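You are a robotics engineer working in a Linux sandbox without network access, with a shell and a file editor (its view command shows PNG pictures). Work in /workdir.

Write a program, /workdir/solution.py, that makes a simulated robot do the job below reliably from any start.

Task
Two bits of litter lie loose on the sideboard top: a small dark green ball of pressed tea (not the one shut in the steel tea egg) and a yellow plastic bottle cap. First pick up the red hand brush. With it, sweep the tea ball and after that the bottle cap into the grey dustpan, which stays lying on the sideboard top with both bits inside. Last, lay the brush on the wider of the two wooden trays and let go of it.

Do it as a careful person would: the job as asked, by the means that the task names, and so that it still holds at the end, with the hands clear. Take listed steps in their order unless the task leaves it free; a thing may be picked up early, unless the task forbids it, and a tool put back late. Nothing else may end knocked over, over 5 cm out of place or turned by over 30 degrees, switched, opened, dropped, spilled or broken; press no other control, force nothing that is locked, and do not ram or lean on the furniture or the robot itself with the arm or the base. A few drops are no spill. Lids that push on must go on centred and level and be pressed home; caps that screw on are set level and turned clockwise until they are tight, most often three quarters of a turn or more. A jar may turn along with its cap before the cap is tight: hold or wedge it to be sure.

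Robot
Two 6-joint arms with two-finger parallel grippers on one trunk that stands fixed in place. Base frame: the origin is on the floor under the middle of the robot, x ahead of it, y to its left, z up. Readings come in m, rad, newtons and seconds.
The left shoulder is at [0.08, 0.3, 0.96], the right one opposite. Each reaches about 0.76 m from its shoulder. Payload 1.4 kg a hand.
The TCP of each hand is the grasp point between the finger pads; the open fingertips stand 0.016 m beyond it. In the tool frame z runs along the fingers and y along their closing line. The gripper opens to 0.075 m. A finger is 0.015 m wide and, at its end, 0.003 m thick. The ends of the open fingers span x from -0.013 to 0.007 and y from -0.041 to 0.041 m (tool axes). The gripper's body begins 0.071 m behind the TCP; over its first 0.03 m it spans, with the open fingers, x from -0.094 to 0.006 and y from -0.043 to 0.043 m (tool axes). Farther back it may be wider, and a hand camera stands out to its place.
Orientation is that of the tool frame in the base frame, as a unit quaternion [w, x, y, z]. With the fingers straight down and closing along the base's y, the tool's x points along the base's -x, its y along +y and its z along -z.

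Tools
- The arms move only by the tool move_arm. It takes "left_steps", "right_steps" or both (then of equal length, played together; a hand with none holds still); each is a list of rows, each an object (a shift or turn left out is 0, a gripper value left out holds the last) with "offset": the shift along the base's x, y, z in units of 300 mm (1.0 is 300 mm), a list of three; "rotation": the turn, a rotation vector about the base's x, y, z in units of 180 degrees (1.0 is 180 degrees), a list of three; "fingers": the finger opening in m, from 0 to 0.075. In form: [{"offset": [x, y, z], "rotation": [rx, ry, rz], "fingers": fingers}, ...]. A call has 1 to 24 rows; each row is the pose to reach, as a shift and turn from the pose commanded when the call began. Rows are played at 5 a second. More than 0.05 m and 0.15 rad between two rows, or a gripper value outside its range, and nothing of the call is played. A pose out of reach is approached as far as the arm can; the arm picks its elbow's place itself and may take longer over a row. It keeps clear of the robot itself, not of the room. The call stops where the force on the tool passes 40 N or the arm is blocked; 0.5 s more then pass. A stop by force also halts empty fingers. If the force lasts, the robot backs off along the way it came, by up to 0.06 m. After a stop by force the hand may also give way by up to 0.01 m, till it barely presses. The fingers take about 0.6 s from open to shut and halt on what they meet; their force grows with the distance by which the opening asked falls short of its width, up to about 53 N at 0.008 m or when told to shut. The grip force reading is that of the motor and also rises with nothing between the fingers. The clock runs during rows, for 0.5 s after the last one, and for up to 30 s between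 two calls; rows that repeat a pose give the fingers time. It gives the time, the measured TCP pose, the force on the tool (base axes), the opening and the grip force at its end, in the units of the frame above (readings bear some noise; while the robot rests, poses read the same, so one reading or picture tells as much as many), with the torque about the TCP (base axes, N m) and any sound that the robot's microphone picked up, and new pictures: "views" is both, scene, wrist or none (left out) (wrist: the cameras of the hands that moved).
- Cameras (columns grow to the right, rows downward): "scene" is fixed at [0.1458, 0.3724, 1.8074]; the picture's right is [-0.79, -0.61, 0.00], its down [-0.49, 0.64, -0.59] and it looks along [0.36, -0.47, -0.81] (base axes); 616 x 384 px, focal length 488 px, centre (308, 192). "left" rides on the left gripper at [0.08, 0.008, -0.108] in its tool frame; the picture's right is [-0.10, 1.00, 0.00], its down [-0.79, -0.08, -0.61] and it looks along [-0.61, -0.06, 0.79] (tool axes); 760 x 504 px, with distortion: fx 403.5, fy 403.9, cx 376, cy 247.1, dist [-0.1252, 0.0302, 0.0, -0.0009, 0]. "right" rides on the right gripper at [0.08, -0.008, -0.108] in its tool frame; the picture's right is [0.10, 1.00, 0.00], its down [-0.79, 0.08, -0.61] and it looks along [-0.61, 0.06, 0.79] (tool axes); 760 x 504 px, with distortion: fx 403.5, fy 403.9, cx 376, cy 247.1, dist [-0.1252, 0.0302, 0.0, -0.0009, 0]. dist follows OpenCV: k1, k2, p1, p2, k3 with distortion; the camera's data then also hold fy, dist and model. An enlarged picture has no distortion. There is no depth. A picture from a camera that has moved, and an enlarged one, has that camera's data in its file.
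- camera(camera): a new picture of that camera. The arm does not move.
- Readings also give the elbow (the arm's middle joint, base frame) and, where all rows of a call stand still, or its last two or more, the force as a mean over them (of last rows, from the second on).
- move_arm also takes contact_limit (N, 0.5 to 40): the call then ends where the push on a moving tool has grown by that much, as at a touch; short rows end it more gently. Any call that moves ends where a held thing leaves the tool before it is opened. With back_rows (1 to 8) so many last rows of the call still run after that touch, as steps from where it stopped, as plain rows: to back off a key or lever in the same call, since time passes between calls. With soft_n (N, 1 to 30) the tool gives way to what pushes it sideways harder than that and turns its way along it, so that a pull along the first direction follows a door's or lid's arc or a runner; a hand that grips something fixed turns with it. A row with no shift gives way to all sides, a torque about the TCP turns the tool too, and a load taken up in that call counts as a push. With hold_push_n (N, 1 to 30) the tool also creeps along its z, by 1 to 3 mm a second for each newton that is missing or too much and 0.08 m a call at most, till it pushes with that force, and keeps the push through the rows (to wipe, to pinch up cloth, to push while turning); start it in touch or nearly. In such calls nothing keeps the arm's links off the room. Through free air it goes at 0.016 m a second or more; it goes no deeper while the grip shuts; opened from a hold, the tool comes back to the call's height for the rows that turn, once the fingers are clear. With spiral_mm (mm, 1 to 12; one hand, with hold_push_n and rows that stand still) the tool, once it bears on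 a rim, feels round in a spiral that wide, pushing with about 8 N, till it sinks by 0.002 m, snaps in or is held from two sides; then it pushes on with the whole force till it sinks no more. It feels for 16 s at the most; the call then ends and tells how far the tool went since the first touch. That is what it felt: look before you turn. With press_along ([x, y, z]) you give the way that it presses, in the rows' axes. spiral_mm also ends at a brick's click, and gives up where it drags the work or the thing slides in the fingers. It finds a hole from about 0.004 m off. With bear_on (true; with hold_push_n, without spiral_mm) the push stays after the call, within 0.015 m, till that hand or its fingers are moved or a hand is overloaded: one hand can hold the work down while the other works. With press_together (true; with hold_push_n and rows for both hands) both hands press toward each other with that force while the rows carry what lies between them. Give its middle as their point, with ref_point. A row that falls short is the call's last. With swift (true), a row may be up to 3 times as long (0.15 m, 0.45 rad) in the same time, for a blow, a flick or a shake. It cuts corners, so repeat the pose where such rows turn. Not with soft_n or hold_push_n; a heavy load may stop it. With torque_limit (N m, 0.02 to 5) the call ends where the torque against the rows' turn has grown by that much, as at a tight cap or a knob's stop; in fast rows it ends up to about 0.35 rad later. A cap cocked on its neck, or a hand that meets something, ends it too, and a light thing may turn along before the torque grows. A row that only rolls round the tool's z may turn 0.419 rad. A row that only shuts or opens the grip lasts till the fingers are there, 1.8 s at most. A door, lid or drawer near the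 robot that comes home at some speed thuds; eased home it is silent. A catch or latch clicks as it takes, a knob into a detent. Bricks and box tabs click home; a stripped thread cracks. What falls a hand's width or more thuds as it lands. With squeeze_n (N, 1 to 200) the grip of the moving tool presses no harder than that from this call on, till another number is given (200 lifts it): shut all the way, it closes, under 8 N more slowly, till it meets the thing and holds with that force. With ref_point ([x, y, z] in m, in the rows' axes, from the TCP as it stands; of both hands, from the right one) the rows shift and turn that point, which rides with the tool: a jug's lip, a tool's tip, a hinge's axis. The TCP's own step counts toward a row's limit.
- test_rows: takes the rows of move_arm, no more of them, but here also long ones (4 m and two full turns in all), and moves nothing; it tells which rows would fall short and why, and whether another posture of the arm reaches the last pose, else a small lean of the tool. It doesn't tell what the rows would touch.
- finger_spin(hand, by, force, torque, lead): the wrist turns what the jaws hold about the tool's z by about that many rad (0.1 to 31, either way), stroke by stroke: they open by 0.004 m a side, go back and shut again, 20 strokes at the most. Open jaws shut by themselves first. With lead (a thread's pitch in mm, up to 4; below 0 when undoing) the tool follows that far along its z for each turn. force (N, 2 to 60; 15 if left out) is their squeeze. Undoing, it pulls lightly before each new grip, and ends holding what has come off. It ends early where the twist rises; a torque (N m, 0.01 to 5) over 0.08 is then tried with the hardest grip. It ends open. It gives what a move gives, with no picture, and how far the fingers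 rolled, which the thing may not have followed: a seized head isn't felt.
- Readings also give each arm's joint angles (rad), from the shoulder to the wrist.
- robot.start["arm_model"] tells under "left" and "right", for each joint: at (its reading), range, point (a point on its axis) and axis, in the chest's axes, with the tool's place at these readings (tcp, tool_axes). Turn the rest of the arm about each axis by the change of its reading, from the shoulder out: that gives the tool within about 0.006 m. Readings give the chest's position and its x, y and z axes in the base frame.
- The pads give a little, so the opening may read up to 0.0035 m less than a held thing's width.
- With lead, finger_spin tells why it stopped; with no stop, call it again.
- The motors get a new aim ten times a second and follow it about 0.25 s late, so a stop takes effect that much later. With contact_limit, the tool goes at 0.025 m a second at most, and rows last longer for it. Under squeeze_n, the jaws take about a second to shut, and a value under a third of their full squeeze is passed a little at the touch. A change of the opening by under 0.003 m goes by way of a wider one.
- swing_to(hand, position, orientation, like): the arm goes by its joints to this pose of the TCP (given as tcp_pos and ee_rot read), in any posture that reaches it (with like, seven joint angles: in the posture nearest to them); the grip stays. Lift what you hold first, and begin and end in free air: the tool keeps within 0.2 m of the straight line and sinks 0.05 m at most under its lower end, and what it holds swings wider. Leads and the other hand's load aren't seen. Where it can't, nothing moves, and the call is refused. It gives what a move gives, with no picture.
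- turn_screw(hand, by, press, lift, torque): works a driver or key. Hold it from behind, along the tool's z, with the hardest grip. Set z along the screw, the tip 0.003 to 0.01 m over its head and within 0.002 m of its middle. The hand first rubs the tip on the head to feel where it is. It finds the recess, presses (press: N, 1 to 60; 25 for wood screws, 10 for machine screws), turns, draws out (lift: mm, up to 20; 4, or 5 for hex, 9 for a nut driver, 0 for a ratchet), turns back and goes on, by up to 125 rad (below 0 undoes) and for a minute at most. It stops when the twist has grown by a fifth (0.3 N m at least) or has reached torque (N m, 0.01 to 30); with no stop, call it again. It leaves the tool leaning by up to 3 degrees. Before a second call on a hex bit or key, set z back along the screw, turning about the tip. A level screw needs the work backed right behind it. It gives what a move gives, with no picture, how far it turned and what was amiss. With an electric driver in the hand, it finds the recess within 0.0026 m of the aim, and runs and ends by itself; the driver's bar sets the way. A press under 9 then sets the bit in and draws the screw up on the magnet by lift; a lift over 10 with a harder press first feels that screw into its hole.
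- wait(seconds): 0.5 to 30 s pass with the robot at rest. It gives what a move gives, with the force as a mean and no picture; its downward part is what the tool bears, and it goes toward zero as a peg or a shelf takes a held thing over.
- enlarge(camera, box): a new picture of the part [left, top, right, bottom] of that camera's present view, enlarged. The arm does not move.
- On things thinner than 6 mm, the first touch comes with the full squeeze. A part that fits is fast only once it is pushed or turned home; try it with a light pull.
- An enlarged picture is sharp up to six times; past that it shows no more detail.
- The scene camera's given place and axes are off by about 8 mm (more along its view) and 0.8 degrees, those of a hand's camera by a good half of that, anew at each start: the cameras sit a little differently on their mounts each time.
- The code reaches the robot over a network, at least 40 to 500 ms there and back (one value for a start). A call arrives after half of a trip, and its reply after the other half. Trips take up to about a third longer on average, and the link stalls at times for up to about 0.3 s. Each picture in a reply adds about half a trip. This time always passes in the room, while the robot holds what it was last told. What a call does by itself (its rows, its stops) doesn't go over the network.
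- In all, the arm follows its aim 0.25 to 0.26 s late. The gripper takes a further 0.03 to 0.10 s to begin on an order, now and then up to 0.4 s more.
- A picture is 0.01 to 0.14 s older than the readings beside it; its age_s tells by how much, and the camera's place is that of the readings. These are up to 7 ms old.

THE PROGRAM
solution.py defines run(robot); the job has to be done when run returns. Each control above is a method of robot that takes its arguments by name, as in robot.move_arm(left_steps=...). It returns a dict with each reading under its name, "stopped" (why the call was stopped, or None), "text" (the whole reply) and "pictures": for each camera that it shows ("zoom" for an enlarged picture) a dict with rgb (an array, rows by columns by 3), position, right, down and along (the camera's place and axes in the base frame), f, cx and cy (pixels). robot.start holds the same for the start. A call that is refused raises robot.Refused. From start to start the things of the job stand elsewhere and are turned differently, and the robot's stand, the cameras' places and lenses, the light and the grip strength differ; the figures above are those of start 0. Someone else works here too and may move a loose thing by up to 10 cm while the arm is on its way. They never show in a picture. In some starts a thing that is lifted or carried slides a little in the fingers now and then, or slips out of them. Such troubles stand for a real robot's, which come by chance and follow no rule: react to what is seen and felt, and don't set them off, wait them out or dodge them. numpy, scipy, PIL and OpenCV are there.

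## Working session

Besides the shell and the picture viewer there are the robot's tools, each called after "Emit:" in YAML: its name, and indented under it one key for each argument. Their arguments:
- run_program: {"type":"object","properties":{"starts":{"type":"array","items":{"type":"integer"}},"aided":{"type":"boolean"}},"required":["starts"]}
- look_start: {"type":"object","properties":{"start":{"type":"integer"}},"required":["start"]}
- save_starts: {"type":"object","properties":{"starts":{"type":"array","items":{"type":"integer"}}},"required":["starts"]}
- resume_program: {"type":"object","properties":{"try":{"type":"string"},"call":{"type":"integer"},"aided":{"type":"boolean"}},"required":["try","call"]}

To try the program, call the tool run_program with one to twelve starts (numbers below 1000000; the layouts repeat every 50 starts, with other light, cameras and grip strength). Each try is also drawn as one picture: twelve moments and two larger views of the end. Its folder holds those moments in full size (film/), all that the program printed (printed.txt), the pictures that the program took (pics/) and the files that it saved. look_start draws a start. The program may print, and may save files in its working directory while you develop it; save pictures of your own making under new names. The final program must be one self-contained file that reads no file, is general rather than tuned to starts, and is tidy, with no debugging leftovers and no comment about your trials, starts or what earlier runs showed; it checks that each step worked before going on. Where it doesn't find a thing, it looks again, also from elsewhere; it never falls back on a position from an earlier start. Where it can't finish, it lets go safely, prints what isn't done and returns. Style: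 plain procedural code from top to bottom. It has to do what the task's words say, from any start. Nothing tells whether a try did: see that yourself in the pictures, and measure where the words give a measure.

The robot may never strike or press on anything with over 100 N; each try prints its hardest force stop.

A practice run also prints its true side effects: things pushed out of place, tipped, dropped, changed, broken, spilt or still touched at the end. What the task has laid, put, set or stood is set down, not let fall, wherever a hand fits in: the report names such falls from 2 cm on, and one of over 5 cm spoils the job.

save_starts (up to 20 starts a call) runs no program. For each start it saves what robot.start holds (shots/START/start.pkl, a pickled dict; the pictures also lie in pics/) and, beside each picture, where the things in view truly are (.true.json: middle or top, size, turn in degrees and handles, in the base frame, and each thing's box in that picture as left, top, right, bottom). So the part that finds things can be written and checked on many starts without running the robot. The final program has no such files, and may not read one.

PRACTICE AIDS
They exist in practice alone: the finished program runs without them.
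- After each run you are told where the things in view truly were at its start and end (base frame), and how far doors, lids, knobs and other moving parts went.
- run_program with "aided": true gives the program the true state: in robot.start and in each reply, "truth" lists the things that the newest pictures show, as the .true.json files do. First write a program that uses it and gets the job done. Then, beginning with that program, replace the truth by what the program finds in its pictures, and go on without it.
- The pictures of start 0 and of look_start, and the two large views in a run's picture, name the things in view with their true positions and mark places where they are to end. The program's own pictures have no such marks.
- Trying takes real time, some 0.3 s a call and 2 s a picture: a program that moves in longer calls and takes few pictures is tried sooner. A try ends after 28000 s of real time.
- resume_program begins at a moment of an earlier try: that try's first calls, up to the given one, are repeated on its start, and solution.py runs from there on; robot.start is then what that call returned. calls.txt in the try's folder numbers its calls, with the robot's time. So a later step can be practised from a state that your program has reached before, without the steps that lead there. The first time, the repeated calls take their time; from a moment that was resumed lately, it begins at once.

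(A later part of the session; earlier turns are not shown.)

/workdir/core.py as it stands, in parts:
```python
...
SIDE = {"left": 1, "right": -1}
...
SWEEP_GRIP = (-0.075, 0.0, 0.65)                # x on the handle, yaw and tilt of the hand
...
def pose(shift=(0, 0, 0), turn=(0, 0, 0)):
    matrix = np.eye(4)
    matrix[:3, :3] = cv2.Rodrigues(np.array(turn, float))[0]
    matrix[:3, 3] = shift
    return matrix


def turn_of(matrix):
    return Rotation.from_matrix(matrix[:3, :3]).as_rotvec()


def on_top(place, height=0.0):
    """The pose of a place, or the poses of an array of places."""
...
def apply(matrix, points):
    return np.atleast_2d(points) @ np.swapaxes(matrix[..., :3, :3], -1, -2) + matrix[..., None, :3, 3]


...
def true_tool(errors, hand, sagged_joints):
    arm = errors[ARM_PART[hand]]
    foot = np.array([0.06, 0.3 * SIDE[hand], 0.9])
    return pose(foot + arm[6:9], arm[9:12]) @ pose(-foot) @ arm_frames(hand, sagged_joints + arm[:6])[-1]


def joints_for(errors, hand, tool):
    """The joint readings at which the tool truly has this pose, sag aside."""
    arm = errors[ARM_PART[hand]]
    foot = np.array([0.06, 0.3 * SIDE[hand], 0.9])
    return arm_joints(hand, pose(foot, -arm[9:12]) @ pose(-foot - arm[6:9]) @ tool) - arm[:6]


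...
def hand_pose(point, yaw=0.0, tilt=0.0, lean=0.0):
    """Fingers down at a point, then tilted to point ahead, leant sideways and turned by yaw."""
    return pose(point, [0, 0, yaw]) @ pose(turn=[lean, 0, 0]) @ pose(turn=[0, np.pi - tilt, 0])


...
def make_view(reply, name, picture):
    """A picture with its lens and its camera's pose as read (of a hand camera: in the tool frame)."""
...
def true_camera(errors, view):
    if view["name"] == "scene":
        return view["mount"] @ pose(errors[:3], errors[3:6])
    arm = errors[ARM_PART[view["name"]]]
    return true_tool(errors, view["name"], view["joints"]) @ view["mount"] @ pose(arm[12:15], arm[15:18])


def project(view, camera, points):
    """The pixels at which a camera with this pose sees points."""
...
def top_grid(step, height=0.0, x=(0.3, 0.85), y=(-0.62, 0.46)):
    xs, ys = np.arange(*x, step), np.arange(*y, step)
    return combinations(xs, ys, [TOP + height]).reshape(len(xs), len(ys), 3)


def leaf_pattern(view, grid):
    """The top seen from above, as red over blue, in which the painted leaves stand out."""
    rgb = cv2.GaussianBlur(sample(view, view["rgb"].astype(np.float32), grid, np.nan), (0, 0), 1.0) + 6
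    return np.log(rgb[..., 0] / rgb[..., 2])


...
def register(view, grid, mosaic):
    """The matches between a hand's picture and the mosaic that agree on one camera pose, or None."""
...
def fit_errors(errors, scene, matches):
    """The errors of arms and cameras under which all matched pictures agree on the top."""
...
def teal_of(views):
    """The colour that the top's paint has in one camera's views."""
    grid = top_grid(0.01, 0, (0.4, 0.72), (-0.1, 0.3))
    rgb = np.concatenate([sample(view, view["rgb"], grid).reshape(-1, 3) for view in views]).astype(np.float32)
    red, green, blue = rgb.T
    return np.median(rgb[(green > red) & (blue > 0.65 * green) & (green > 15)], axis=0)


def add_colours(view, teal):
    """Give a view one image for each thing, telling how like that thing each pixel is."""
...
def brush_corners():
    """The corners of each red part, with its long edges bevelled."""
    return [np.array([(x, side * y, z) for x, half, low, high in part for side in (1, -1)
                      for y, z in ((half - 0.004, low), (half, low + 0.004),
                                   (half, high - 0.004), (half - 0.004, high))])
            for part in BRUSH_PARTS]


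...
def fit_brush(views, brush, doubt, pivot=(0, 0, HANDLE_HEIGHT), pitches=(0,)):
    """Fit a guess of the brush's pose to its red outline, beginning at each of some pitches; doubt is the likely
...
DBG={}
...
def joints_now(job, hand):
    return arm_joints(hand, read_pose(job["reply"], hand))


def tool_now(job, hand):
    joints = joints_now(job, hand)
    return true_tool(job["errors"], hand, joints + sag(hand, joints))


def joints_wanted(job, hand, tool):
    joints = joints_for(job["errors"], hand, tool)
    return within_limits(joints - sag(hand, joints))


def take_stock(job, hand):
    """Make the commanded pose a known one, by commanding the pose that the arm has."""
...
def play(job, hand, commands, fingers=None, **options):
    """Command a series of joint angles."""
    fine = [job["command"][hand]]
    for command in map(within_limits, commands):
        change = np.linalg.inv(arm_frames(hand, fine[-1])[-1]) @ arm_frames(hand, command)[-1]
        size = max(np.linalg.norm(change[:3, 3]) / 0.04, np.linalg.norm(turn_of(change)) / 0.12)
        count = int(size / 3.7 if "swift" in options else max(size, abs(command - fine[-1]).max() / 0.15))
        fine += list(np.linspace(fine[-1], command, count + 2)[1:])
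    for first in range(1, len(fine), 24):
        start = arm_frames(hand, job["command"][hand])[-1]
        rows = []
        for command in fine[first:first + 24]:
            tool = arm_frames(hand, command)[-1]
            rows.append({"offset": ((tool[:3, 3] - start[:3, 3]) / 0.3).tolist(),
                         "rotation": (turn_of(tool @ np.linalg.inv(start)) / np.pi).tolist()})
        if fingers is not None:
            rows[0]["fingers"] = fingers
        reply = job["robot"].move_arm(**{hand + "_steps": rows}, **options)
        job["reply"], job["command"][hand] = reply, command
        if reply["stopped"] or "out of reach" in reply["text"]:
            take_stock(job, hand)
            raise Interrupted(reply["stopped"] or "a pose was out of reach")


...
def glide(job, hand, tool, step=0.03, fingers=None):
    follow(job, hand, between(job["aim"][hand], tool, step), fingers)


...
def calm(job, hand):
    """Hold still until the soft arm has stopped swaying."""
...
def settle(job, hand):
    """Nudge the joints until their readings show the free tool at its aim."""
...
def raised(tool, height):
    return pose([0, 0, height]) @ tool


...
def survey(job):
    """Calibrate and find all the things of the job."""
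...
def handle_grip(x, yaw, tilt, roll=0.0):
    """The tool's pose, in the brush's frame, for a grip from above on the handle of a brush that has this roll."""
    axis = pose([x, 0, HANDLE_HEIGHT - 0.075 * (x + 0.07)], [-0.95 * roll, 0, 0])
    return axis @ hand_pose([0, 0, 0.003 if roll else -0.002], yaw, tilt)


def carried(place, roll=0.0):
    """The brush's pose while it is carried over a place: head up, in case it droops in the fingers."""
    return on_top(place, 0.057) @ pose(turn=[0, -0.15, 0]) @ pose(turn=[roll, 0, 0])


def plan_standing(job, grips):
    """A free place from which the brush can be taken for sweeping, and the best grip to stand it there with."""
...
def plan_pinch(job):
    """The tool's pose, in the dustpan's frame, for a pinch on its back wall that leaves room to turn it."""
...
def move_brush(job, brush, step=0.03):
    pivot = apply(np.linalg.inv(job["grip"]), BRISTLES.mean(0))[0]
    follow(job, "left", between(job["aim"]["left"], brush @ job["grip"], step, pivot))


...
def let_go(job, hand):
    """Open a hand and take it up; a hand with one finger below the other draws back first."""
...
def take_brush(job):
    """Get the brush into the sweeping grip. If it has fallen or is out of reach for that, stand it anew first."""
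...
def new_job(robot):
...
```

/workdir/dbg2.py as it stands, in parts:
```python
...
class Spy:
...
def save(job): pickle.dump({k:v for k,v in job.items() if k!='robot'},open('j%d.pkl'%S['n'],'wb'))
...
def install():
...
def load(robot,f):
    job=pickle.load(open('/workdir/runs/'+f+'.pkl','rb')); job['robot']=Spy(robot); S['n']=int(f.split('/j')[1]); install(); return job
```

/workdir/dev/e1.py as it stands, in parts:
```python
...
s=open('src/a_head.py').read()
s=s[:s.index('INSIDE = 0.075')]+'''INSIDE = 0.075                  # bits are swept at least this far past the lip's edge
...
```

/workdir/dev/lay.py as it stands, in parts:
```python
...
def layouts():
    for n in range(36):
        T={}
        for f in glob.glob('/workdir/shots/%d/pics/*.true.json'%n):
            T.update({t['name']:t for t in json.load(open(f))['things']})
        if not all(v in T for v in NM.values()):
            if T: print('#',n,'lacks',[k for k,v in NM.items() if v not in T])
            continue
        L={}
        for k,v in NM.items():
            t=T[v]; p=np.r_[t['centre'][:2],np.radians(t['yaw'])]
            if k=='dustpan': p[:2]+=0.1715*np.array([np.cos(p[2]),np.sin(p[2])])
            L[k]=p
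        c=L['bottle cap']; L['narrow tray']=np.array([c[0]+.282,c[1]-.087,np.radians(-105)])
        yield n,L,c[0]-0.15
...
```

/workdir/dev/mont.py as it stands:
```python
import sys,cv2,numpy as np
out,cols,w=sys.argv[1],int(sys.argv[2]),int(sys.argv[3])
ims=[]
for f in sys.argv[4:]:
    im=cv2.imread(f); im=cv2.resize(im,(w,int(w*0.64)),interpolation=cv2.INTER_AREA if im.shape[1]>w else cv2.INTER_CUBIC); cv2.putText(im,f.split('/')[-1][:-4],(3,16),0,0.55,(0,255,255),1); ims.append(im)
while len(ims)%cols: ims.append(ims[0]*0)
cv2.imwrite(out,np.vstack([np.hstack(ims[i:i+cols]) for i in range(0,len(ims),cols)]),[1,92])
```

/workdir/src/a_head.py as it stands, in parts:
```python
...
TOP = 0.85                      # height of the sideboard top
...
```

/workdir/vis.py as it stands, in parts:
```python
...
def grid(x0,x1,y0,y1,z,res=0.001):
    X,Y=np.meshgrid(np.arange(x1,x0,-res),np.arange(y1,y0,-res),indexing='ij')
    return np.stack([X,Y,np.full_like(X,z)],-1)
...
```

```bash
cd /workdir/dev; sed -i 's/range(36)/range(46)/' lay.py; python lay.py; cat p1.py
```

```text
 0 br  441   70  -91 | pan  542 -171   85 | tray  617  190 -108 | cap  520 -120 (   48   27 ) tea  607 -108 (   68  -58 )
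 1 br  488  214  -90 | pan  524 -148   91 | tray  718  208   90 | cap  520  -70 (   78    2 ) tea  483   21 (  170   38 )
 2 br  451  312 -104 | pan  590  -86   90 | tray  702  248 -180 | cap  520  -20 (   66   69 ) tea  542   61 (  147   47 )
 3 br  479   97  -58 | pan  604 -179   89 | tray  704  238  101 | cap  570  -70 (  108   36 ) tea  643  -78 (  102  -36 )
 4 br  410  305  -73 | pan  590  -86   90 | tray  705  292  -98 | cap  520  -20 (   66   69 ) tea  664   56 (  142  -74 )
 6 br  474  158   94 | pan  590 -136   90 | tray  741  221  -55 | cap  520  -70 (   66   69 ) tea  603   -7 (  129  -13 )
 7 br  473  187   67 | pan  606 -126   77 | tray  746  247 -170 | cap  570  -20 (   95   59 ) tea  694    0 (  143  -56 )
 8 br  388  140  -85 | pan  590  -86   90 | tray  593  307    8 | cap  520  -20 (   66   69 ) tea  662   -6 (   80  -72 )
 9 br  407  158  100 | pan  590 -136   90 | tray  744  197  -76 | cap  520  -70 (   66   69 ) tea  567  -81 (   55   23 )
10 br  456  161   75 | pan  544 -202   99 | tray  710  185 -101 | cap  570  -70 (  126  -46 ) tea  609 -132 (   59  -75 )
11 br  455  230  -85 | pan  495 -127   89 | tray  643  228   92 | cap  520  -70 (   57  -22 ) tea  637  -25 (  104 -139 )
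12 br  428  287 -106 | pan  590 -136   90 | tray  685  217  -42 | cap  520  -70 (   66   69 ) tea  645  -49 (   87  -55 )
13 br  462   81   89 | pan  590 -186   90 | tray  745  180   65 | cap  520 -120 (   66   69 ) tea  582  -47 (  139    8 )
14 br  454  205  124 | pan  665 -316   -3 | tray  700  290 -110 | cap  520  -70 ( -157  239 ) tea  637   -1 (  -44  314 )
15 br  396  181   81 | pan  590 -136   90 | tray  721  234  -45 | cap  520  -70 (   66   69 ) tea  468    2 (  138  121 )
16 br  482  144  -92 | pan  640 -186   90 | tray  768  216   -2 | cap  570 -120 (   66   70 ) tea  516  -38 (  148  124 )
17 br  459  141   79 | pan  599 -167   92 | tray  726  274   69 | cap  570  -70 (   98   25 ) tea  668   13 (  178  -75 )
18 br  407  219  -77 | pan  590  -86   90 | tray  705  277   23 | cap  520  -20 (   66   69 ) tea  461   12 (   98  128 )
19 br  488  299  -82 | pan  640 -136   90 | tray  739  283  -91 | cap  570  -70 (   66   70 ) tea  703   -3 (  133  -62 )
20 br  426  168  -78 | pan  486 -146   93 | tray  676  244  147 | cap  520  -70 (   74  -37 ) tea  468  -91 (   56   15 )
21 br  346  -16   96 | pan  540 -136   90 | tray  612  203 -152 | cap  470  -70 (   66   70 ) tea  617  -75 (   61  -76 )
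22 br  410  255  -92 | pan  606 -272    0 | tray  625  283   88 | cap  470  -70 ( -136  202 ) tea  408  -54 ( -198  218 )
23 br  490  287  -93 | pan  590 -136   90 | tray  672  252  106 | cap  520  -70 (   66   69 ) tea  558   29 (  165   31 )
24 br  411  240  -85 | pan  590 -136   90 | tray  663  196 -132 | cap  520  -70 (   66   69 ) tea  583  -71 (   65    7 )
25 br  401  193   77 | pan  590  -86   90 | tray  681  257    2 | cap  520  -20 (   66   69 ) tea  555   54 (  140   34 )
26 br  504  307  -87 | pan  690 -136   90 | tray  777  272  102 | cap  620  -70 (   66   69 ) tea  645   -1 (  135   44 )
27 br  405  157   97 | pan  540 -136   90 | tray  645  134    3 | cap  470  -70 (   66   70 ) tea  418  -13 (  123  122 )
28 br  423   92   80 | pan  504 -192   90 | tray  722  237  123 | cap  520  -70 (  122  -16 ) tea  613  -25 (  167 -108 )
29 br  451  306  -80 | pan  672 -245    3 | tray  700  340 -138 | cap  520  -20 ( -140  232 ) tea  640  -23 (  -20  223 )
30 br  462  205   75 | pan  483 -154   91 | tray  649  194   90 | cap  520  -70 (   83  -38 ) tea  494    1 (  155  -13 )
31 br  424   21   78 | pan  590 -136   90 | tray  670  254   52 | cap  520  -70 (   66   69 ) tea  650  -25 (  111  -60 )
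32 br  471  246  -77 | pan  505 -170   91 | tray  710  208  -21 | cap  570  -70 (   99  -66 ) tea  636   -2 (  166 -133 )
33 br  492  211  -83 | pan  640  -86   90 | tray  716  183 -172 | cap  570  -20 (   66   70 ) tea  674    5 (   91  -34 )
34 br  450  262 -126 | pan  590 -136   90 | tray  727  196 -125 | cap  520  -70 (   66   69 ) tea  519    2 (  138   70 )
35 br  449  191  -89 | pan  564 -236   95 | tray  739  237 -129 | cap  570 -120 (  115  -16 ) tea  584  -11 (  222  -39 )
36 br  431  155  -56 | pan  532 -504  -93 | tray  689  225  -92 | cap  520 -120 ( -383  -32 ) tea  452  -64 ( -435 -102 )
37 br  395  200  -96 | pan  474 -179   91 | tray  640  104 -175 | cap  520 -120 (   58  -47 ) tea  580 -128 (   49 -106 )
38 br  403  173  -93 | pan  590 -136   90 | tray  754  248  108 | cap  520  -70 (   66   69 ) tea  471  -49 (   87  119 )
39 br  459  250  -98 | pan  519 -133   83 | tray  727  256  -10 | cap  520  -70 (   63    7 ) tea  464  -83 (   43   61 )
40 br  532  140   88 | pan  640 -186   90 | tray  772  153  165 | cap  570 -120 (   66   70 ) tea  703 -118 (   68  -62 )
41 br  551  103 -177 | pan  540 -136   90 | tray  598  318    3 | cap  470  -70 (   66   70 ) tea  572   42 (  178  -31 )
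42 br  454  105 -119 | pan  444 -209  110 | tray  727  270  -19 | cap  520  -70 (  105 -118 ) tea  584  -80 (   74 -175 )
43 br  402  111  102 | pan  590  -86   90 | tray  682  318  124 | cap  520  -20 (   66   69 ) tea  612   11 (   97  -22 )
44 br  445  118   83 | pan  505 -516  -89 | tray  710  228 -145 | cap  520 -120 ( -396   20 ) tea  595 -117 ( -397   95 )
45 br  517  158   76 | pan  640  -86   90 | tray  757  311  -10 | cap  570  -20 (   66   70 ) tea  688   40 (  126  -47 )
import sys,time; sys.path.insert(0,'/workdir/dev')
from lay import *
np.set_printoptions(suppress=True,precision=0,linewidth=200)
S=520
def px(p): p=np.atleast_2d(p); return np.c_[(0.42-p[:,1])*S*.62,(0.9-p[:,0])*S*.62].astype(np.int32)
def pan(im,P,c): cv2.polylines(im,[px(apply(on_top(P),[[0,PAN_HALF,0],[-PAN_DEPTH,PAN_HALF,0],[-PAN_DEPTH,0,0],[-PAN_HANDLE,0,0],[-PAN_DEPTH,0,0],[-PAN_DEPTH,-PAN_HALF,0],[0,-PAN_HALF,0]]))],True,c)
def base(n,L,e):
    im=np.full((195,325,3),255,np.uint8); cv2.putText(im,str(n),(295,20),0,.6,(0,0,0),1)
    for t in TRAYS: cv2.polylines(im,[px(apply(on_top(L[t]),tray_outline(t)))],True,(0,100,160))
    cv2.polylines(im,[px([[e,.42],[e,-.6]])],False,(0,0,0)); pan(im,L['dustpan'],(150,150,150))
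    for b,c in(('tea ball',(0,140,0)),('bottle cap',(0,170,255))): cv2.circle(im,tuple(map(int,px(L[b])[0])),5,c,-1)
    return im
def sheet(ims,f):
    while len(ims)%4: ims.append(ims[0]*0)
    cv2.imwrite(f,np.vstack([np.hstack(ims[i:i+4]) for i in range(0,len(ims),4)]))
if __name__=='__main__':
  ims=[]; only=list(map(int,sys.argv[1:]))
  for n,L,e in layouts():
    if only and n not in only: continue
    im=base(n,L,e); t=time.time()
    job={'errors':np.zeros(42),'places':dict(L),'front edge':e,'pan home':L['dustpan'],'grip':handle_grip(*SWEEP_GRIP)}; job['pinch']=plan_pinch(job)
    out='%2d'%n
    for name,c in(('tea ball',(0,140,0)),('bottle cap',(0,170,255))):
      for k in range(5):
        mv,st,P=plan_stroke(job,name); tot,v,a,b=DBG['plan']
        out+=' | %.0f %s s%d'%(tot,mv[0],st[3]*1e3)
        A,B=[apply(on_top(stroke_place(st,tr)),BRISTLES[[0,-1]]) for tr in(-RUN_UP,abs(st[4]))]
        cv2.polylines(im,[px(np.r_[A,B[::-1]])],True,(200,0,200) if P is None else (200,0,0) if name[0]=='t' else (0,0,220))
        job['places'][mv]=np.r_[st[0]+st[4]*np.sin(st[2]),st[1]-st[4]*np.cos(st[2]),0]
        cv2.polylines(im,[px([st[:2],job['places'][mv][:2]])],False,(0,0,0))
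        if P is not None:
            sh=np.linalg.norm(apply(on_top(P)-on_top(L['dustpan']),[-.1715,0,0]))
            out+=' pan %d,%d d%d'%(sh*1e3,np.degrees(P[2]),v[8]*1e3); pan(im,P,c); job['places']['dustpan']=P; break
        out+=' L%d'%(st[4]*1e3)
    print(out,'%.0fs'%(time.time()-t)); ims.append(im)
  sheet(ims,'/workdir/dev/a.png')
```

```bash
cd /workdir; (cd dev; python - <<'E'
from lay import *
np.set_printoptions(suppress=True,precision=2)
for n,L,e in layouts():
    if n==41:
        job={'errors':np.zeros(42),'places':dict(L),'front edge':e,'brush':on_top(L['brush']),'roll':0}
        G=[(yaw,tilt) for yaw in (0, np.pi) for tilt in (0, 0.3, -0.3, 0.45)]
        P,g=plan_standing(job,[handle_grip(-0.055,*a) for a in G]); print(np.array(DBG['plan']),P,joints_for(job['errors'],'left',job['brush']@g),joints_for(job['errors'],'left',on_top(P)@g))
    if n in(36,44):
        job={'errors':np.zeros(42),'places':dict(L)}; p=plan_pinch(job); print(n,np.array(DBG['plan']),joints_for(job['errors'],'right',on_top(L['dustpan'])@p))
E
)
cat > solution.py <<'E'
import sys; sys.path.insert(0,'/workdir')
from dbg2 import *
def run(robot):
    install(); job=new_job(Spy(robot)); core.survey(job); save(job)
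    try: core.take_brush(job)
    except Interrupted as e: print(e)
E
```

```text
36 [412.64 685.4  360.23 566.57 896.67 362.15 355.14 363.06 347.95] [ 0.04  0.65  1.32  1.38  0.02 -3.05]
[ 403.28  851.29  178.63 1125.41  954.67  482.37 1523.62  303.81] [ 0.41  0.16 -1.62] [-0.41  0.89  0.92  1.06  0.13  2.7 ] [-0.48  0.55  1.49  1.24  0.27  1.12]
44 [397.34 439.07 396.39 397.65 567.93 396.77 395.32 396.85 393.88] [ 0.    0.48  1.58  1.28 -0.    3.13]
```

Emit:
run_program:
  starts: [41]
  aided: true

```text
start 41: the program ran to its end; ended at 152 s after 67 calls; force stops 0; side effects: none; picture: runs/048_start41/film.png
truly, at the start (base frame, m): hand brush middle [0.551, 0.103, 0.889], turned -177.0 degrees; pressed tea nugget middle [0.572, 0.042, 0.859], turned -117.0 degrees; dustpan middle [0.54, -0.308, 0.882], turned 90.0 degrees; lid middle [0.47, -0.07, 0.856], turned -90.0 degrees; wide wooden tray middle [0.598, 0.318, 0.859], turned 3.0 degrees; far left sideboard drawer middle [0.487, 0.144, 0.715], slid to 0.0 (shut 0.0, open 0.32); middle left sideboard drawer middle [0.487, -0.339, 0.715], slid to 0.0 (shut 0.0, open 0.32)
truly, at the end (base frame, m): hand brush middle [0.564, 0.06, 0.884], turned -132.0 degrees; pressed tea nugget middle [0.578, 0.035, 0.859], turned -116.0 degrees; dustpan middle [0.54, -0.308, 0.882], turned 90.0 degrees; lid middle [0.47, -0.07, 0.856], turned -90.0 degrees; wide wooden tray middle [0.598, 0.318, 0.859], turned 3.0 degrees; torn wrapper scrap middle [0.759, -0.095, 0.86], its own corners [[0.762, -0.107, 0.858], [0.743, -0.099, 0.858], [0.755, -0.092, 0.861], [0.772, -0.082, 0.858]], 100% lying open; empty tea wrapper middle [0.779, -0.131, 0.862], its own corners [[0.749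, -0.119, 0.858], [0.756, -0.17, 0.862], [0.825, -0.152, 0.87], [0.809, -0.088, 0.861]], 100% lying open; narrow wooden tray middle [0.752, -0.157, 0.859], turned -105.0 degrees; middle left sideboard drawer middle [0.487, -0.339, 0.715], slid to 0.0 (shut 0.0, open 0.32)
truly, parts that move: far left sideboard drawer slides from 0 (shut) to 320 (open) mm: 0 at the start, 0 to 0 on the way, 0 at the end; middle left sideboard drawer slides from 0 (shut) to 320 (open) mm: 0 at the start, 0 to 0 on the way, 0 at the end
the fingers missed the handle
```

```bash
cd /workdir; awk '$2>560 && $2<700' runs/046_start36/calls.txt | tr '\n' ';' | sed 's/move_arm/m/g; s/camera/c/g; s/ s / /g'; echo; ls runs/046_start36/film; python - <<'E'
import json,glob
for f in sorted(glob.glob('/workdir/runs/046_start36/pics/*_zoom.json'),key=lambda f:int(f.split('/')[-1].split('_')[0]))[:2]: print(f,json.load(open(f)).keys())
calls=[l.split() for l in open('/workdir/runs/046_start36/calls.txt') if 'enlarge' in l]
Z=sorted(glob.glob('/workdir/runs/046_start36/pics/*_zoom.png'),key=lambda f:int(f.split('/')[-1].split('_')[0]))
print(len(calls),len(Z)); print([(c[1],z.split('/')[-1]) for c,z in zip(calls,Z) if 560<float(c[1])<700])
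E
```

```text
396 560.1 c;397 563.1 m;398 565.0 m;399 566.1 m;400 567.1 m;401 568.2 m;402 570.1 m;403 571.8 m;404 575.0 m;405 575.8 m;406 576.0 enlarge;407 576.2 c;408 576.5 c;409 579.7 m;410 581.5 m;411 582.3 m;412 582.5 enlarge;413 582.7 c;414 583.0 c;415 586.0 m;416 587.9 m;417 589.0 m;418 590.0 m;419 591.1 m;420 593.2 m;421 594.9 m;422 598.0 m;423 598.9 m;424 599.0 enlarge;425 599.3 c;426 599.5 c;427 602.9 m;428 604.2 m;429 605.6 m;430 606.7 m;431 610.9 m;432 611.7 m;433 611.9 enlarge;434 612.1 c;435 612.4 c;436 619.0 m;437 619.9 m;438 620.0 enlarge;439 620.3 c;440 620.6 c;441 624.4 m;442 625.8 m;443 627.1 m;444 628.3 m;445 633.8 m;446 634.7 m;447 635.5 m;448 635.7 enlarge;449 636.0 c;450 636.2 c;451 641.1 m;452 642.0 m;453 642.2 enlarge;454 642.4 c;455 642.7 c;456 645.2 m;457 646.7 m;458 648.0 m;459 649.0 m;460 653.3 m;461 654.2 m;462 654.3 enlarge;463 654.6 c;464 654.9 c;465 659.5 m;466 660.3 m;467 660.5 enlarge;468 660.7 c;469 661.0 c;470 665.1 m;471 666.4 m;472 667.6 m;473 668.8 m;474 670.5 m;475 671.5 swing_to;476 674.4 m;477 675.5 m;478 676.5 m;479 678.0 m;480 679.1 m;481 680.1 m;482 681.2 m;483 682.2 m;484 685.3 m;485 686.2 m;486 686.4 enlarge;487 686.6 c;488 686.9 c;489 691.3 m;490 692.2 m;491 692.4 enlarge;492 692.6 c;493 692.9 c;494 696.8 m;495 697.7 m;496 697.8 enlarge;497 698.1 c;498 698.4 c;
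00_0s.png
01_30s.png
02_66s.png
03_88s.png
04_163s.png
05_231s.png
06_325s.png
07_449s.png
08_619s.png
09_728s.png
10_852s.png
11_980s.png
/workdir/runs/046_start36/pics/008_zoom.json dict_keys(['position', 'right', 'down', 'along', 'f', 'cx', 'cy', 'age_s'])
/workdir/runs/046_start36/pics/009_zoom.json dict_keys(['position', 'right', 'down', 'along', 'f', 'cx', 'cy', 'age_s'])
87 87
[('576.0', '449_zoom.png'), ('582.5', '455_zoom.png'), ('599.0', '468_zoom.png'), ('611.9', '477_zoom.png'), ('620.0', '483_zoom.png'), ('635.7', '493_zoom.png'), ('642.2', '498_zoom.png'), ('654.3', '508_zoom.png'), ('660.5', '513_zoom.png'), ('686.4', '532_zoom.png'), ('692.4', '538_zoom.png'), ('697.8', '543_zoom.png')]
```

```bash
cd /workdir; P=runs/046_start36/pics; python dev/mont.py dev/a.jpg 4 320 $(ls $P/*_zoom.png | awk -F/ '{n=$NF+0; if (n>=395 && n<=535) print}' | head -20)
```

```text
(no output)
```

View /workdir/dev/a.jpg

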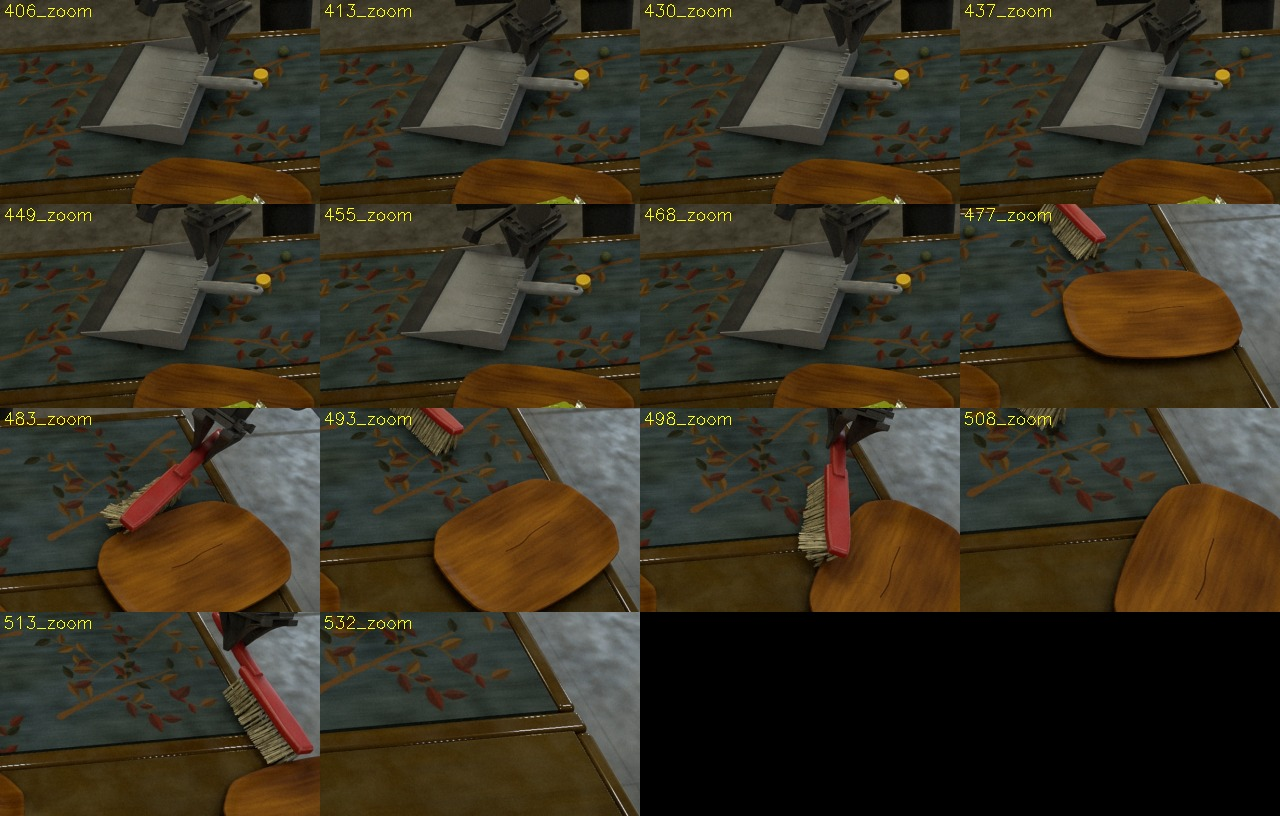

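```bash
cd /workdir/dev; cat reg.py; cat g2.py | head -30; cat sp.py; cat mk.py; cat d5.py; ls /tmp/spots.pkl; ls ../runs/046_start36/pics | grep png | head -22 | tr '\n' ' '; ls ../runs/046_start36/pics | grep png | awk '{n=$1+0; if (n>=476 && n<=516) printf "%s ", $1}'
```

```text
"""register a run's hand pictures against the calibrated mosaic: reg.py 032_start7 [left]"""
import sys,json,glob,pickle; sys.path.insert(0,'/workdir')
from core import *
np.set_printoptions(suppress=True,precision=1,linewidth=200)
def runviews(run):
    D='/workdir/runs/'+run; job=pickle.load(open(max(glob.glob(D+'/j*.pkl'),key=lambda f:int(f.split('/j')[-1][:-4])),'rb'))
    V0=pickle.load(open(glob.glob(D+'/g*.pkl')[0],'rb'))[0]; M={v['name']:v['mount'] for v in V0}; out=[]
    for f in sorted(glob.glob(D+'/pics/*.png')):
        n,name=f.split('/')[-1][:-4].split('_'); d=json.load(open(f[:-3]+'json')); d['rgb']=cv2.imread(f)[...,::-1].copy(); rep=None
        if name in SIDE:
            t=make_view(None,'scene',d)['mount']@np.linalg.inv(M[name]); rep={name+'_tcp_pos':t[:3,3],name+'_ee_rot':np.roll(Rotation.from_matrix(t[:3,:3]).as_quat(),1)}
        v=make_view(rep,name if name in SIDE else 'scene',d); v['camera']=true_camera(job['errors'],v); v['n']=int(n); out.append(v)
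    return job,out
if __name__=='__main__':
    job,V=runviews(sys.argv[1]); grid=top_grid(.001); mosaic=np.zeros(grid.shape[:2],np.float32)
    for v in [v for v in V if v['name']=='scene' and v['n']>0][:4]:
        p=leaf_pattern(v,grid); mosaic=np.where(np.isnan(p),mosaic,p)
    for v in V:
        if v['name']!=(sys.argv[2:]or['left'])[0]: continue
        m=register(v,grid,mosaic)
        if not m: print(v['n'],'-',end='; '); continue
        f=least_squares(lambda c:np.r_[(project(v,v['camera']@pose(c[:3],c[3:]),m[0])-m[1]).ravel(),c[:3]/.02],np.zeros(6)).x
        print('\n',v['n'],(v['joints']*100).round().astype(int),(f[:3]*1e3).round(),np.degrees(f[3:]),end=' ')
from g1 import *
import core,time
def truepitch(t):
    p=np.arcsin(np.clip((t['foot_top_z'][1]-t['foot_top_z'][0])/.2945,0,1))-np.arctan2(.078,.284)
    return np.sign(t['handles'][0][2]-t['centre'][2]-.024)*np.radians(t['tilt']), (t['handles'][0][2]-t['centre'][2]-.024)/.084
def data(pat='026*'):
    for f in gfiles(pat):
        V,job,before,T=gload(f)
        if abs(before[1,3])<1e-9: nominal=before
        yield f,V,job,nominal,T
if __name__=='__main__':
    last=None; E=[]; t0=time.time()
    for f,V,job,nominal,T in data():
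        t=T['hand brush']; tool=tool_now(job,'left'); run=f.split('/')[-2]
        if nominal is not globals().get('ln'):
            ln=nominal; seat=np.linalg.inv(fit_brush(V,tool@np.linalg.inv(nominal),np.array([.003,.002,.003,.005,.01,.005]),nominal[:3,3])[0])@tool
        B,n=fit_brush(V,tool@np.linalg.inv(seat),np.array(eval(sys.argv[1])),seat[:3,3],(0,.1,.2))
        tp=np.mean(truepitch(t)); pitch=lambda B:-np.arcsin(B[2,0]); zt=t['centre'][2]-.039-.064*tp
        e=[(np.degrees(pitch(X)-tp),(apply(X,[.064,0,0])[0,2]-zt)*1e3) for X in(job['brush'],B)]; E.append(e)
        if run!=last: print('\n'+run,end=': '); last=run
        print('%d:%.0f,%.0f'%(np.degrees(tp-pitch(tool@np.linalg.inv(nominal))),*e[1]),end='  ')
    print('\nmean',np.mean(E,0).ravel(),'sd',np.std(E,0).ravel(),(time.time()-t0)/len(E))
import sys,pickle; sys.path.insert(0,'/workdir')
import core
from core import *
np.set_printoptions(suppress=True,precision=0,linewidth=200)
SP=pickle.load(open('/tmp/spots.pkl','rb'))
def views(s):
    V=[dict(v,rgb=cv2.imread(v['rgb'])[...,::-1].copy()) for v in s['views']]
    for v in V: core.add_colours(v,s['teal'][v['name']])
    return V
def get(run,n,name): return [s for s in SP if s['run']==run and s['n']==n and s['name']==name][0]
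"""dataset of every spot() with its views and the truth: mk.py RUNGLOB... -> /tmp/spots.pkl (pictures by path)"""
from reg import *
import re,os
out=[]
for D in sorted(sum((glob.glob('/workdir/runs/'+a) for a in sys.argv[1:]),[])):
    run=os.path.basename(D); job,V=runviews(run); F=[f for f in sorted(glob.glob(D+'/pics/*.png'))]
    for v,f in zip(V,F): v['rgb']=f
    V=[v for v in V if v['n']>0]; calls=[int(l.split()[0]) for l in open(D+'/calls.txt') if 'camera' in l or 'enlarge' in l]; assert len(calls)==len(V)
    last={}
    for l in open(D+'/trace.txt'):
        m=re.match(r'\s*(\d+)\s+(dustpan|brush|wide tray|tea ball|bottle cap) (\((.*?)\)|NOT SEEN).*(err|true) \((.*?)\)',l)
        if not m: continue
        n=int(m[1]); i=np.searchsorted(calls,n,"right")-1; e=np.array(m[6].split(),float); t=(np.array(m[4].split(),float)-e if m[4] else e)*[.001,.001,np.pi/180]
        out.append(dict(run=run,n=n,name=m[2],views=V[1:i+1] if i==16 else V[i-2:i+1],true=t,teal=job['teal'],edge=job['front edge'],last=last.get(m[2]))); last[m[2]]=t
pickle.dump(out,open('/tmp/spots.pkl','wb')); print(len(out))
from sp import *
cv2.setNumThreads(1); o=[]
for s in [s for s in SP if s['name']=='brush' and len(s['views'])==3][int(sys.argv[1])::2]:
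    b=find_brush(views(s),s['true'],.15); f=DBG['fits']; r=max(f[2:]+[0])/max(f[:2]); o.append(r*100)
    if b is None or r>.75 or np.linalg.norm(b[:2,3]-s['true'][:2])>.018 or abs(wrap(place_of(b)[2]-s['true'][2]))>.05: print(s['run'],s['n'],np.array(f),b is not None and (place_of(b)-s['true'])*[1e3,1e3,57])
print(np.percentile(o,[50,75,90,97]))
/tmp/spots.pkl
000_left.png 000_right.png 000_scene.png 007_scene.png 008_zoom.png 009_zoom.png 010_zoom.png 013_right.png 017_right.png 021_right.png 025_right.png 029_right.png 033_right.png 040_left.png 044_left.png 048_left.png 052_left.png 055_left.png 060_left.png 064_left.png 070_zoom.png 071_left.png 477_zoom.png 478_left.png 479_right.png 483_zoom.png 484_left.png 485_right.png 493_zoom.png 494_left.png 495_right.png 498_zoom.png 499_left.png 500_right.png 508_zoom.png 509_left.png 510_right.png 513_zoom.png 514_left.png 515_right.png 
```

```bash
cd /workdir/dev; cat > rc.py <<'E'
"""views of an untraced run, calibrated anew (needs shots/START/start.pkl)"""
import sys,json,glob,pickle,os; sys.path.insert(0,'/workdir')
from core import *
np.set_printoptions(suppress=True,precision=1,linewidth=200)
def recal(run):
    st=pickle.load(open('/workdir/shots/%s/start.pkl'%run.split('start')[1],'rb')); M={h:make_view(st,h,st['pictures'][h])['mount'] for h in SIDE}
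    F={int(os.path.basename(f).split('_')[0]):f for f in glob.glob('/workdir/runs/'+run+'/pics/*.png')}; C={'errors':np.zeros(42)}
    def view(n):
        f=F[n]; name=f[:-4].split('_')[-1]; d=json.load(open(f[:-3]+'json')); d['rgb']=cv2.imread(f)[...,::-1].copy(); rep=None
        if name in SIDE:
            t=make_view(None,'scene',d)['mount']@np.linalg.inv(M[name]); rep={name+'_tcp_pos':t[:3,3],name+'_ee_rot':np.roll(Rotation.from_matrix(t[:3,:3]).as_quat(),1)}
        v=make_view(rep,name if name in SIDE else 'scene',d); v['camera']=true_camera(C['errors'],v); v['n']=n
        if name in SIDE: v['tool']=true_tool(C['errors'],name,v['joints'])
        if 'teal' in C: add_colours(v,C['teal'][v['name']])
        return v
    c='/tmp/cal_%s.pkl'%run
    if not os.path.exists(c):
        V=[view(n) for n in sorted(F)[1:18]]; grid=top_grid(.001); mosaic=np.zeros(grid.shape[:2],np.float32)
        for v in V[:4]: p=leaf_pattern(v,grid); mosaic=np.where(np.isnan(p),mosaic,p)
        C['errors']=fit_errors(C['errors'],V[0],[(v,*m) for v in V[4:] if (m:=register(v,grid,mosaic))])
        for v in V: v['camera']=true_camera(C['errors'],v)
        C['teal']={k:teal_of([v for v in V if v['name']==k]) for k in('scene',*SIDE)}; pickle.dump(C,open(c,'wb'))
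    C.update(pickle.load(open(c,'rb'))); N=sorted(F)
    return (lambda n:[view(k) for k in N[N.index(n):N.index(n)+3]]),[n for n in N[18:] if 'zoom' in F[n]]
def draw(v,B,c=(0,255,0),im=None):
    im=v['rgb'][...,::-1].copy() if im is None else im
    for part in brush_corners(): cv2.polylines(im,[cv2.convexHull(project(v,v['camera'],apply(B,part)).astype(np.int32))],True,c,1)
    return im
E
cat > g6.py <<'E'
from rc import *
get,Z=recal('046_start36'); seat=handle_grip(*SWEEP_GRIP); doubt=np.array([0.0015, 0.0005, 0.0005, 0.003, 0.12, 0.003]); ims=[]
V=get(Z[2]); tool=V[1]['tool']; seat=np.linalg.inv(fit_brush(V,tool@np.linalg.inv(seat),np.array([0.003, 0.002, 0.003, 0.005, 0.01, 0.005]),seat[:3,3])[0])@tool
pit=lambda B,tool:np.degrees(turn_of(seat@np.linalg.inv(tool)@B)[1])
for n in Z[3:55:6]+[477,483,498,513]:
    V=get(n); tool=V[1]['tool']; B,a=fit_brush(V,tool@np.linalg.inv(seat),doubt,seat[:3,3],(0,.1,.2,.3)); out='%d now %.0f/%d |'%(n,pit(B,tool),a)
    for p in (0,.15,.3,.45,.6,.75):
        B2,a=fit_brush(V,tool@pose(turn=[0,p,0])@np.linalg.inv(seat),doubt,seat[:3,3]); out+=' %.0f/%d'%(pit(B2,tool),a)
    print(out)
    if n in(483,513): ims.append(np.hstack([cv2.resize(draw(v,B),(600,390)) for v in V[:2]]))
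cv2.imwrite('a.png',np.vstack(ims))
E
python g6.py
```

```text
92 now -0/186 | -0/186 -0/185 15/24 26/24 32/20 37/17
149 now 0/95 | 0/95 0/95 19/16 34/20 44/20 50/19
212 now 0/95 | 0/95 0/96 17/13 33/20 44/26 50/26
269 now 0/91 | 0/91 0/91 17/10 32/22 44/27 50/27
327 now 0/92 | 0/92 1/90 17/11 32/22 44/27 50/28
394 now 1/85 | 1/85 1/84 17/11 33/21 43/28 50/30
455 now -1/81 | -1/81 -1/80 28/21 35/27 44/32 53/36
508 now -10/116 | -10/116 9/3 34/18 42/22 44/23 53/28
553 now -24/82 | -24/82 9/1 38/19 46/21 48/26 52/27
477 now -2/146 | -2/146 -2/146 13/11 27/23 33/31 34/32
483 now -3/190 | -3/190 -3/189 -3/169 29/22 36/29 43/31
498 now -5/169 | -5/169 -5/169 -5/175 19/22 34/26 39/32
513 now -9/197 | -9/197 -9/191 -8/155 12/18 32/20 41/28
```

View /workdir/dev/a.png

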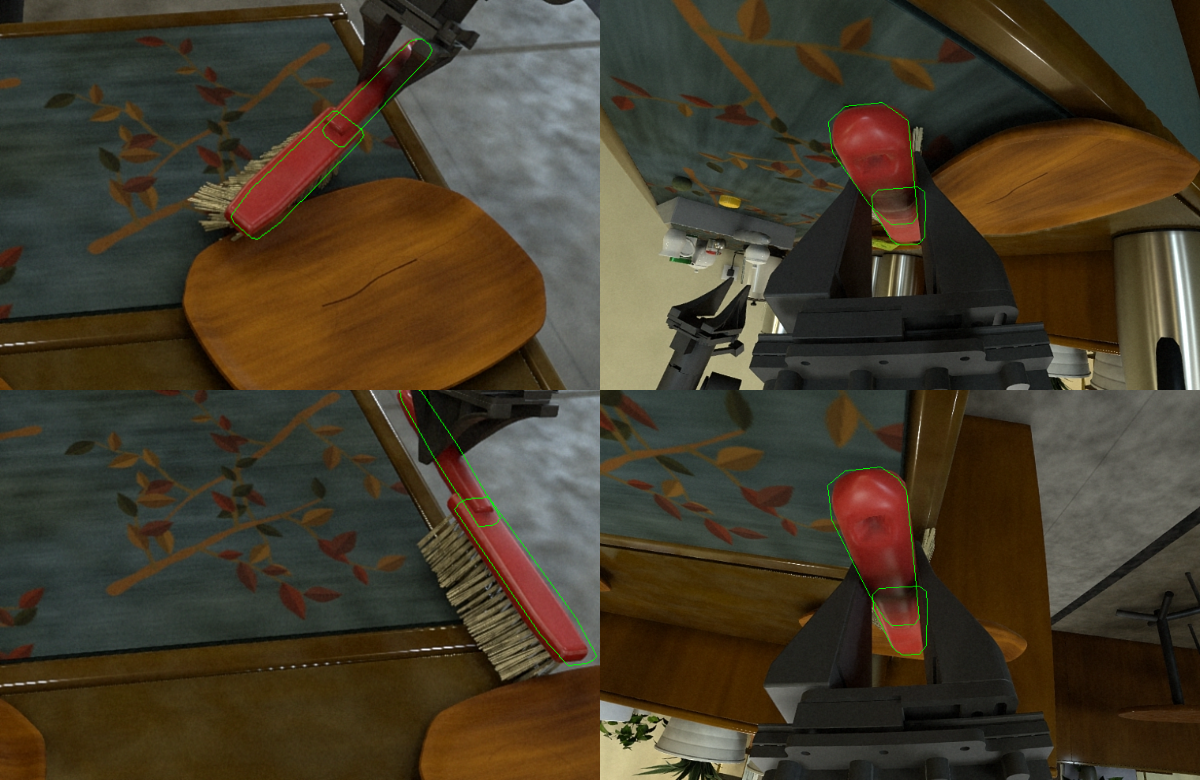

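```bash
cd /workdir/dev; grep swing ../runs/046_start36/calls.txt | tr '\n' ';'; echo; python - <<'E'
from rc import *
get,Z=recal('046_start36'); T=[float(l.split()[1]) for l in open('/workdir/runs/046_start36/calls.txt') if 'enlarge' in l][3:]; last=None
for n,t in list(zip(Z,T))[3:50]:
    tool=get(n)[1]['tool']; s='%s %s'%((tool[:3,3]*1e3).round(),np.degrees(Rotation.from_matrix(tool[:3,:3]).as_euler('ZXY')).round())
    if last is None or abs(tool-last).max()>.004: print(n,t,s)
    last=tool
E
```

```text
2 5.4 s swing_to;4 10.6 s swing_to;92 180.5 s swing_to;150 251.1 s swing_to;316 461.0 s swing_to;339 489.1 s swing_to;380 542.1 s swing_to;475 671.5 s swing_to;529 734.7 s swing_to;602 831.5 s swing_to;
92 153.0 [381. 220. 956.] [-56.   0. 134.]
122 188.9 [382. 220. 955.] [-56.   0. 134.]
186 260.1 [381. 221. 957.] [-57.   0. 134.]
363 470.3 [384. 218. 958.] [-56.   0. 133.]
387 500.4 [381. 220. 960.] [-57.   0. 134.]
430 552.0 [379. 219. 961.] [-57.   0. 134.]
477 611.9 [343.  98. 911.] [ 23. -13. 147.]
483 620.0 [558. 309. 910.] [-51. -10. 147.]
493 635.7 [349. 103. 909.] [ 25. -12. 149.]
498 642.2 [596. 283. 912.] [-19. -10. 151.]
508 654.3 [355. 101. 908.] [ 25. -12. 151.]
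513 660.5 [585. 344. 915.] [  8. -10. 156.]
532 686.4 [366.  76. 953.] [ 16.   1. 144.]
538 692.4 [349. 140. 985.] [-28.  -0. 153.]
543 697.8 [321. -36. 987.] [  5.   1. 152.]
```

```bash
cd /workdir; cat > solution.py <<'E'
import sys; sys.path.insert(0,'/workdir')
from dbg2 import *
def run(robot):
    job=load(robot,'040_start1008/j143'); job['reply']=robot.move_arm(left_steps=[{'offset':[0,0,0]}]); job['roll']=0
    let_go(job,'right'); home=hand_pose([.42,-.45,TOP+.1],0,.2); glide(job,'right',raised(home,.04)); glide(job,'right',home)
    def probe(tag):
        move_brush(job,raised(carried((.47,.1,.3)),.04)); move_brush(job,raised(carried((.43,.155,-1)),.04)); calm(job,'left')
        glide(job,'right',raised(home,.04)); glide(job,'right',home); calm(job,'right')
        print(tag.ljust(22),*[(joints_now(job,h)-joints_wanted(job,h,job['aim'][h]))*1e3 for h in SIDE]); settle(job,'left')
    probe('base'); probe('base'); print('command-measured',(job['command']['left']-joints_now(job,'left'))*1e3)
    for k in range(12): calm(job,'left')
    probe('12 calms')
    take_stock(job,'right'); probe('1 right swing')
    for k in range(3): take_stock(job,'right'); calm(job,'left')
    probe('3 right swings')
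    take_stock(job,'left'); probe('left swing')
    for k in range(2):
        r=robot.move_arm(right_steps=[{'offset':[0,0,-.04*i]} for i in range(1,11)],contact_limit=4); print(r['stopped'])
        job['reply']=robot.move_arm(right_steps=[{'offset':[0,0,.1]},{'offset':[0,0,.2]}]); job['command']['right']=joints_now(job,'right'); job['aim']['right']=tool_now(job,'right')
        probe('right touch stop')
    take_stock(job,'right'); take_stock(job,'left'); probe('right, left swing')
    take_stock(job,'left'); take_stock(job,'right'); probe('left, right swing')
E
```

```text
(no output)
```

Emit:
resume_program:
  try: "040_start1008"
  call: 143
  aided: true

```text
start 1008: the program ran to its end; ended at 377 s after 108 calls; force stops 0; side effects: hand brush is still touched; picture: runs/049_start1008/film.png
truly, at the start (base frame, m): hand brush middle [0.388, 0.14, 0.889], turned -85.0 degrees; pressed tea nugget middle [0.662, -0.006, 0.859], turned 129.0 degrees; dustpan middle [0.59, -0.258, 0.882], turned 90.0 degrees; lid middle [0.52, -0.02, 0.856], turned -90.0 degrees; wide wooden tray middle [0.593, 0.307, 0.859], turned 8.0 degrees; middle left sideboard drawer middle [0.537, -0.289, 0.715], slid to 0.0 (shut 0.0, open 0.32); far left sideboard drawer middle [0.537, 0.194, 0.715], slid to 0.0 (shut 0.0, open 0.32); narrow wooden tray middle [0.802, -0.107, 0.859], turned -105.0 degrees
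truly, at the end (base frame, m): hand brush middle [0.424, 0.169, 0.983], turned -57.0 degrees; pressed tea nugget middle [0.61, -0.195, 0.863], turned 170.0 degrees; dustpan middle [0.585, -0.257, 0.882], turned 84.0 degrees; lid middle [0.52, -0.02, 0.856], turned -90.0 degrees; wide wooden tray middle [0.593, 0.307, 0.859], turned 8.0 degrees; middle left sideboard drawer middle [0.537, -0.289, 0.715], slid to 0.0 (shut 0.0, open 0.32); sugar bowl lid middle [0.695, -0.765, 0.926], turned -90.0 degrees; sugar bowl middle [0.695, -0.765, 0.882], turned -90.0 degrees
truly, parts that move: middle left sideboard drawer slides from 0 (shut) to 320 (open) mm: 0 at the start, 0 to 0 on the way, 0 at the end; far left sideboard drawer slides from 0 (shut) to 320 (open) mm: 0 at the start, 0 to 0 on the way, 0 at the end
base                   [ 4.  7.  0. 18. 10.  2.] [-2.  4.  6. -9.  6. -3.]
base                   [ 3.  5.  5. 13. 13. -2.] [-3.  2.  7. -7.  6. -5.]
command-measured [ -3. -10. -16. -37. -41.  -3.]
12 calms               [ 1. -2. 11.  8. 12. -7.] [-1.  2.  7. -8.  4. -3.]
1 right swing          [ 2.  4.  3. 13. 13. -6.] [ 2.  3.  4. -2. -2. -3.]
3 right swings         [-1.  3.  9. 10. 15. -4.] [ 2.  4.  5. -7. -2. -0.]
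left swing             [ -1.  -1.   6.  11.  15. -11.] [  3.   2.   8. -10.  -3.  -1.]
stopped in row 2 (right hand): the force on the tool changed by as much as was asked; the commanded pose now lies on the row's line, as far along as the tool got
right touch stop       [  1.  11.  22.  49.  55. -11.] [ -1.  16. -20.  13.   2.  -1.]
stopped in row 3 (right hand): the force on the tool changed by as much as was asked; the commanded pose now lies on the row's line, as far along as the tool got
right touch stop       [  2.  40.  41.  79.  98. -13.] [-6. -3. -3.  6.  1. -0.]
right, left swing      [ 4.  6.  1. 18. 10.  0.] [ 1.  8. -3.  2. -2.  3.]
left, right swing      [ 2.  3.  6. 12. 10. -6.] [ 3.  2.  5. -4. -2. -4.]
```

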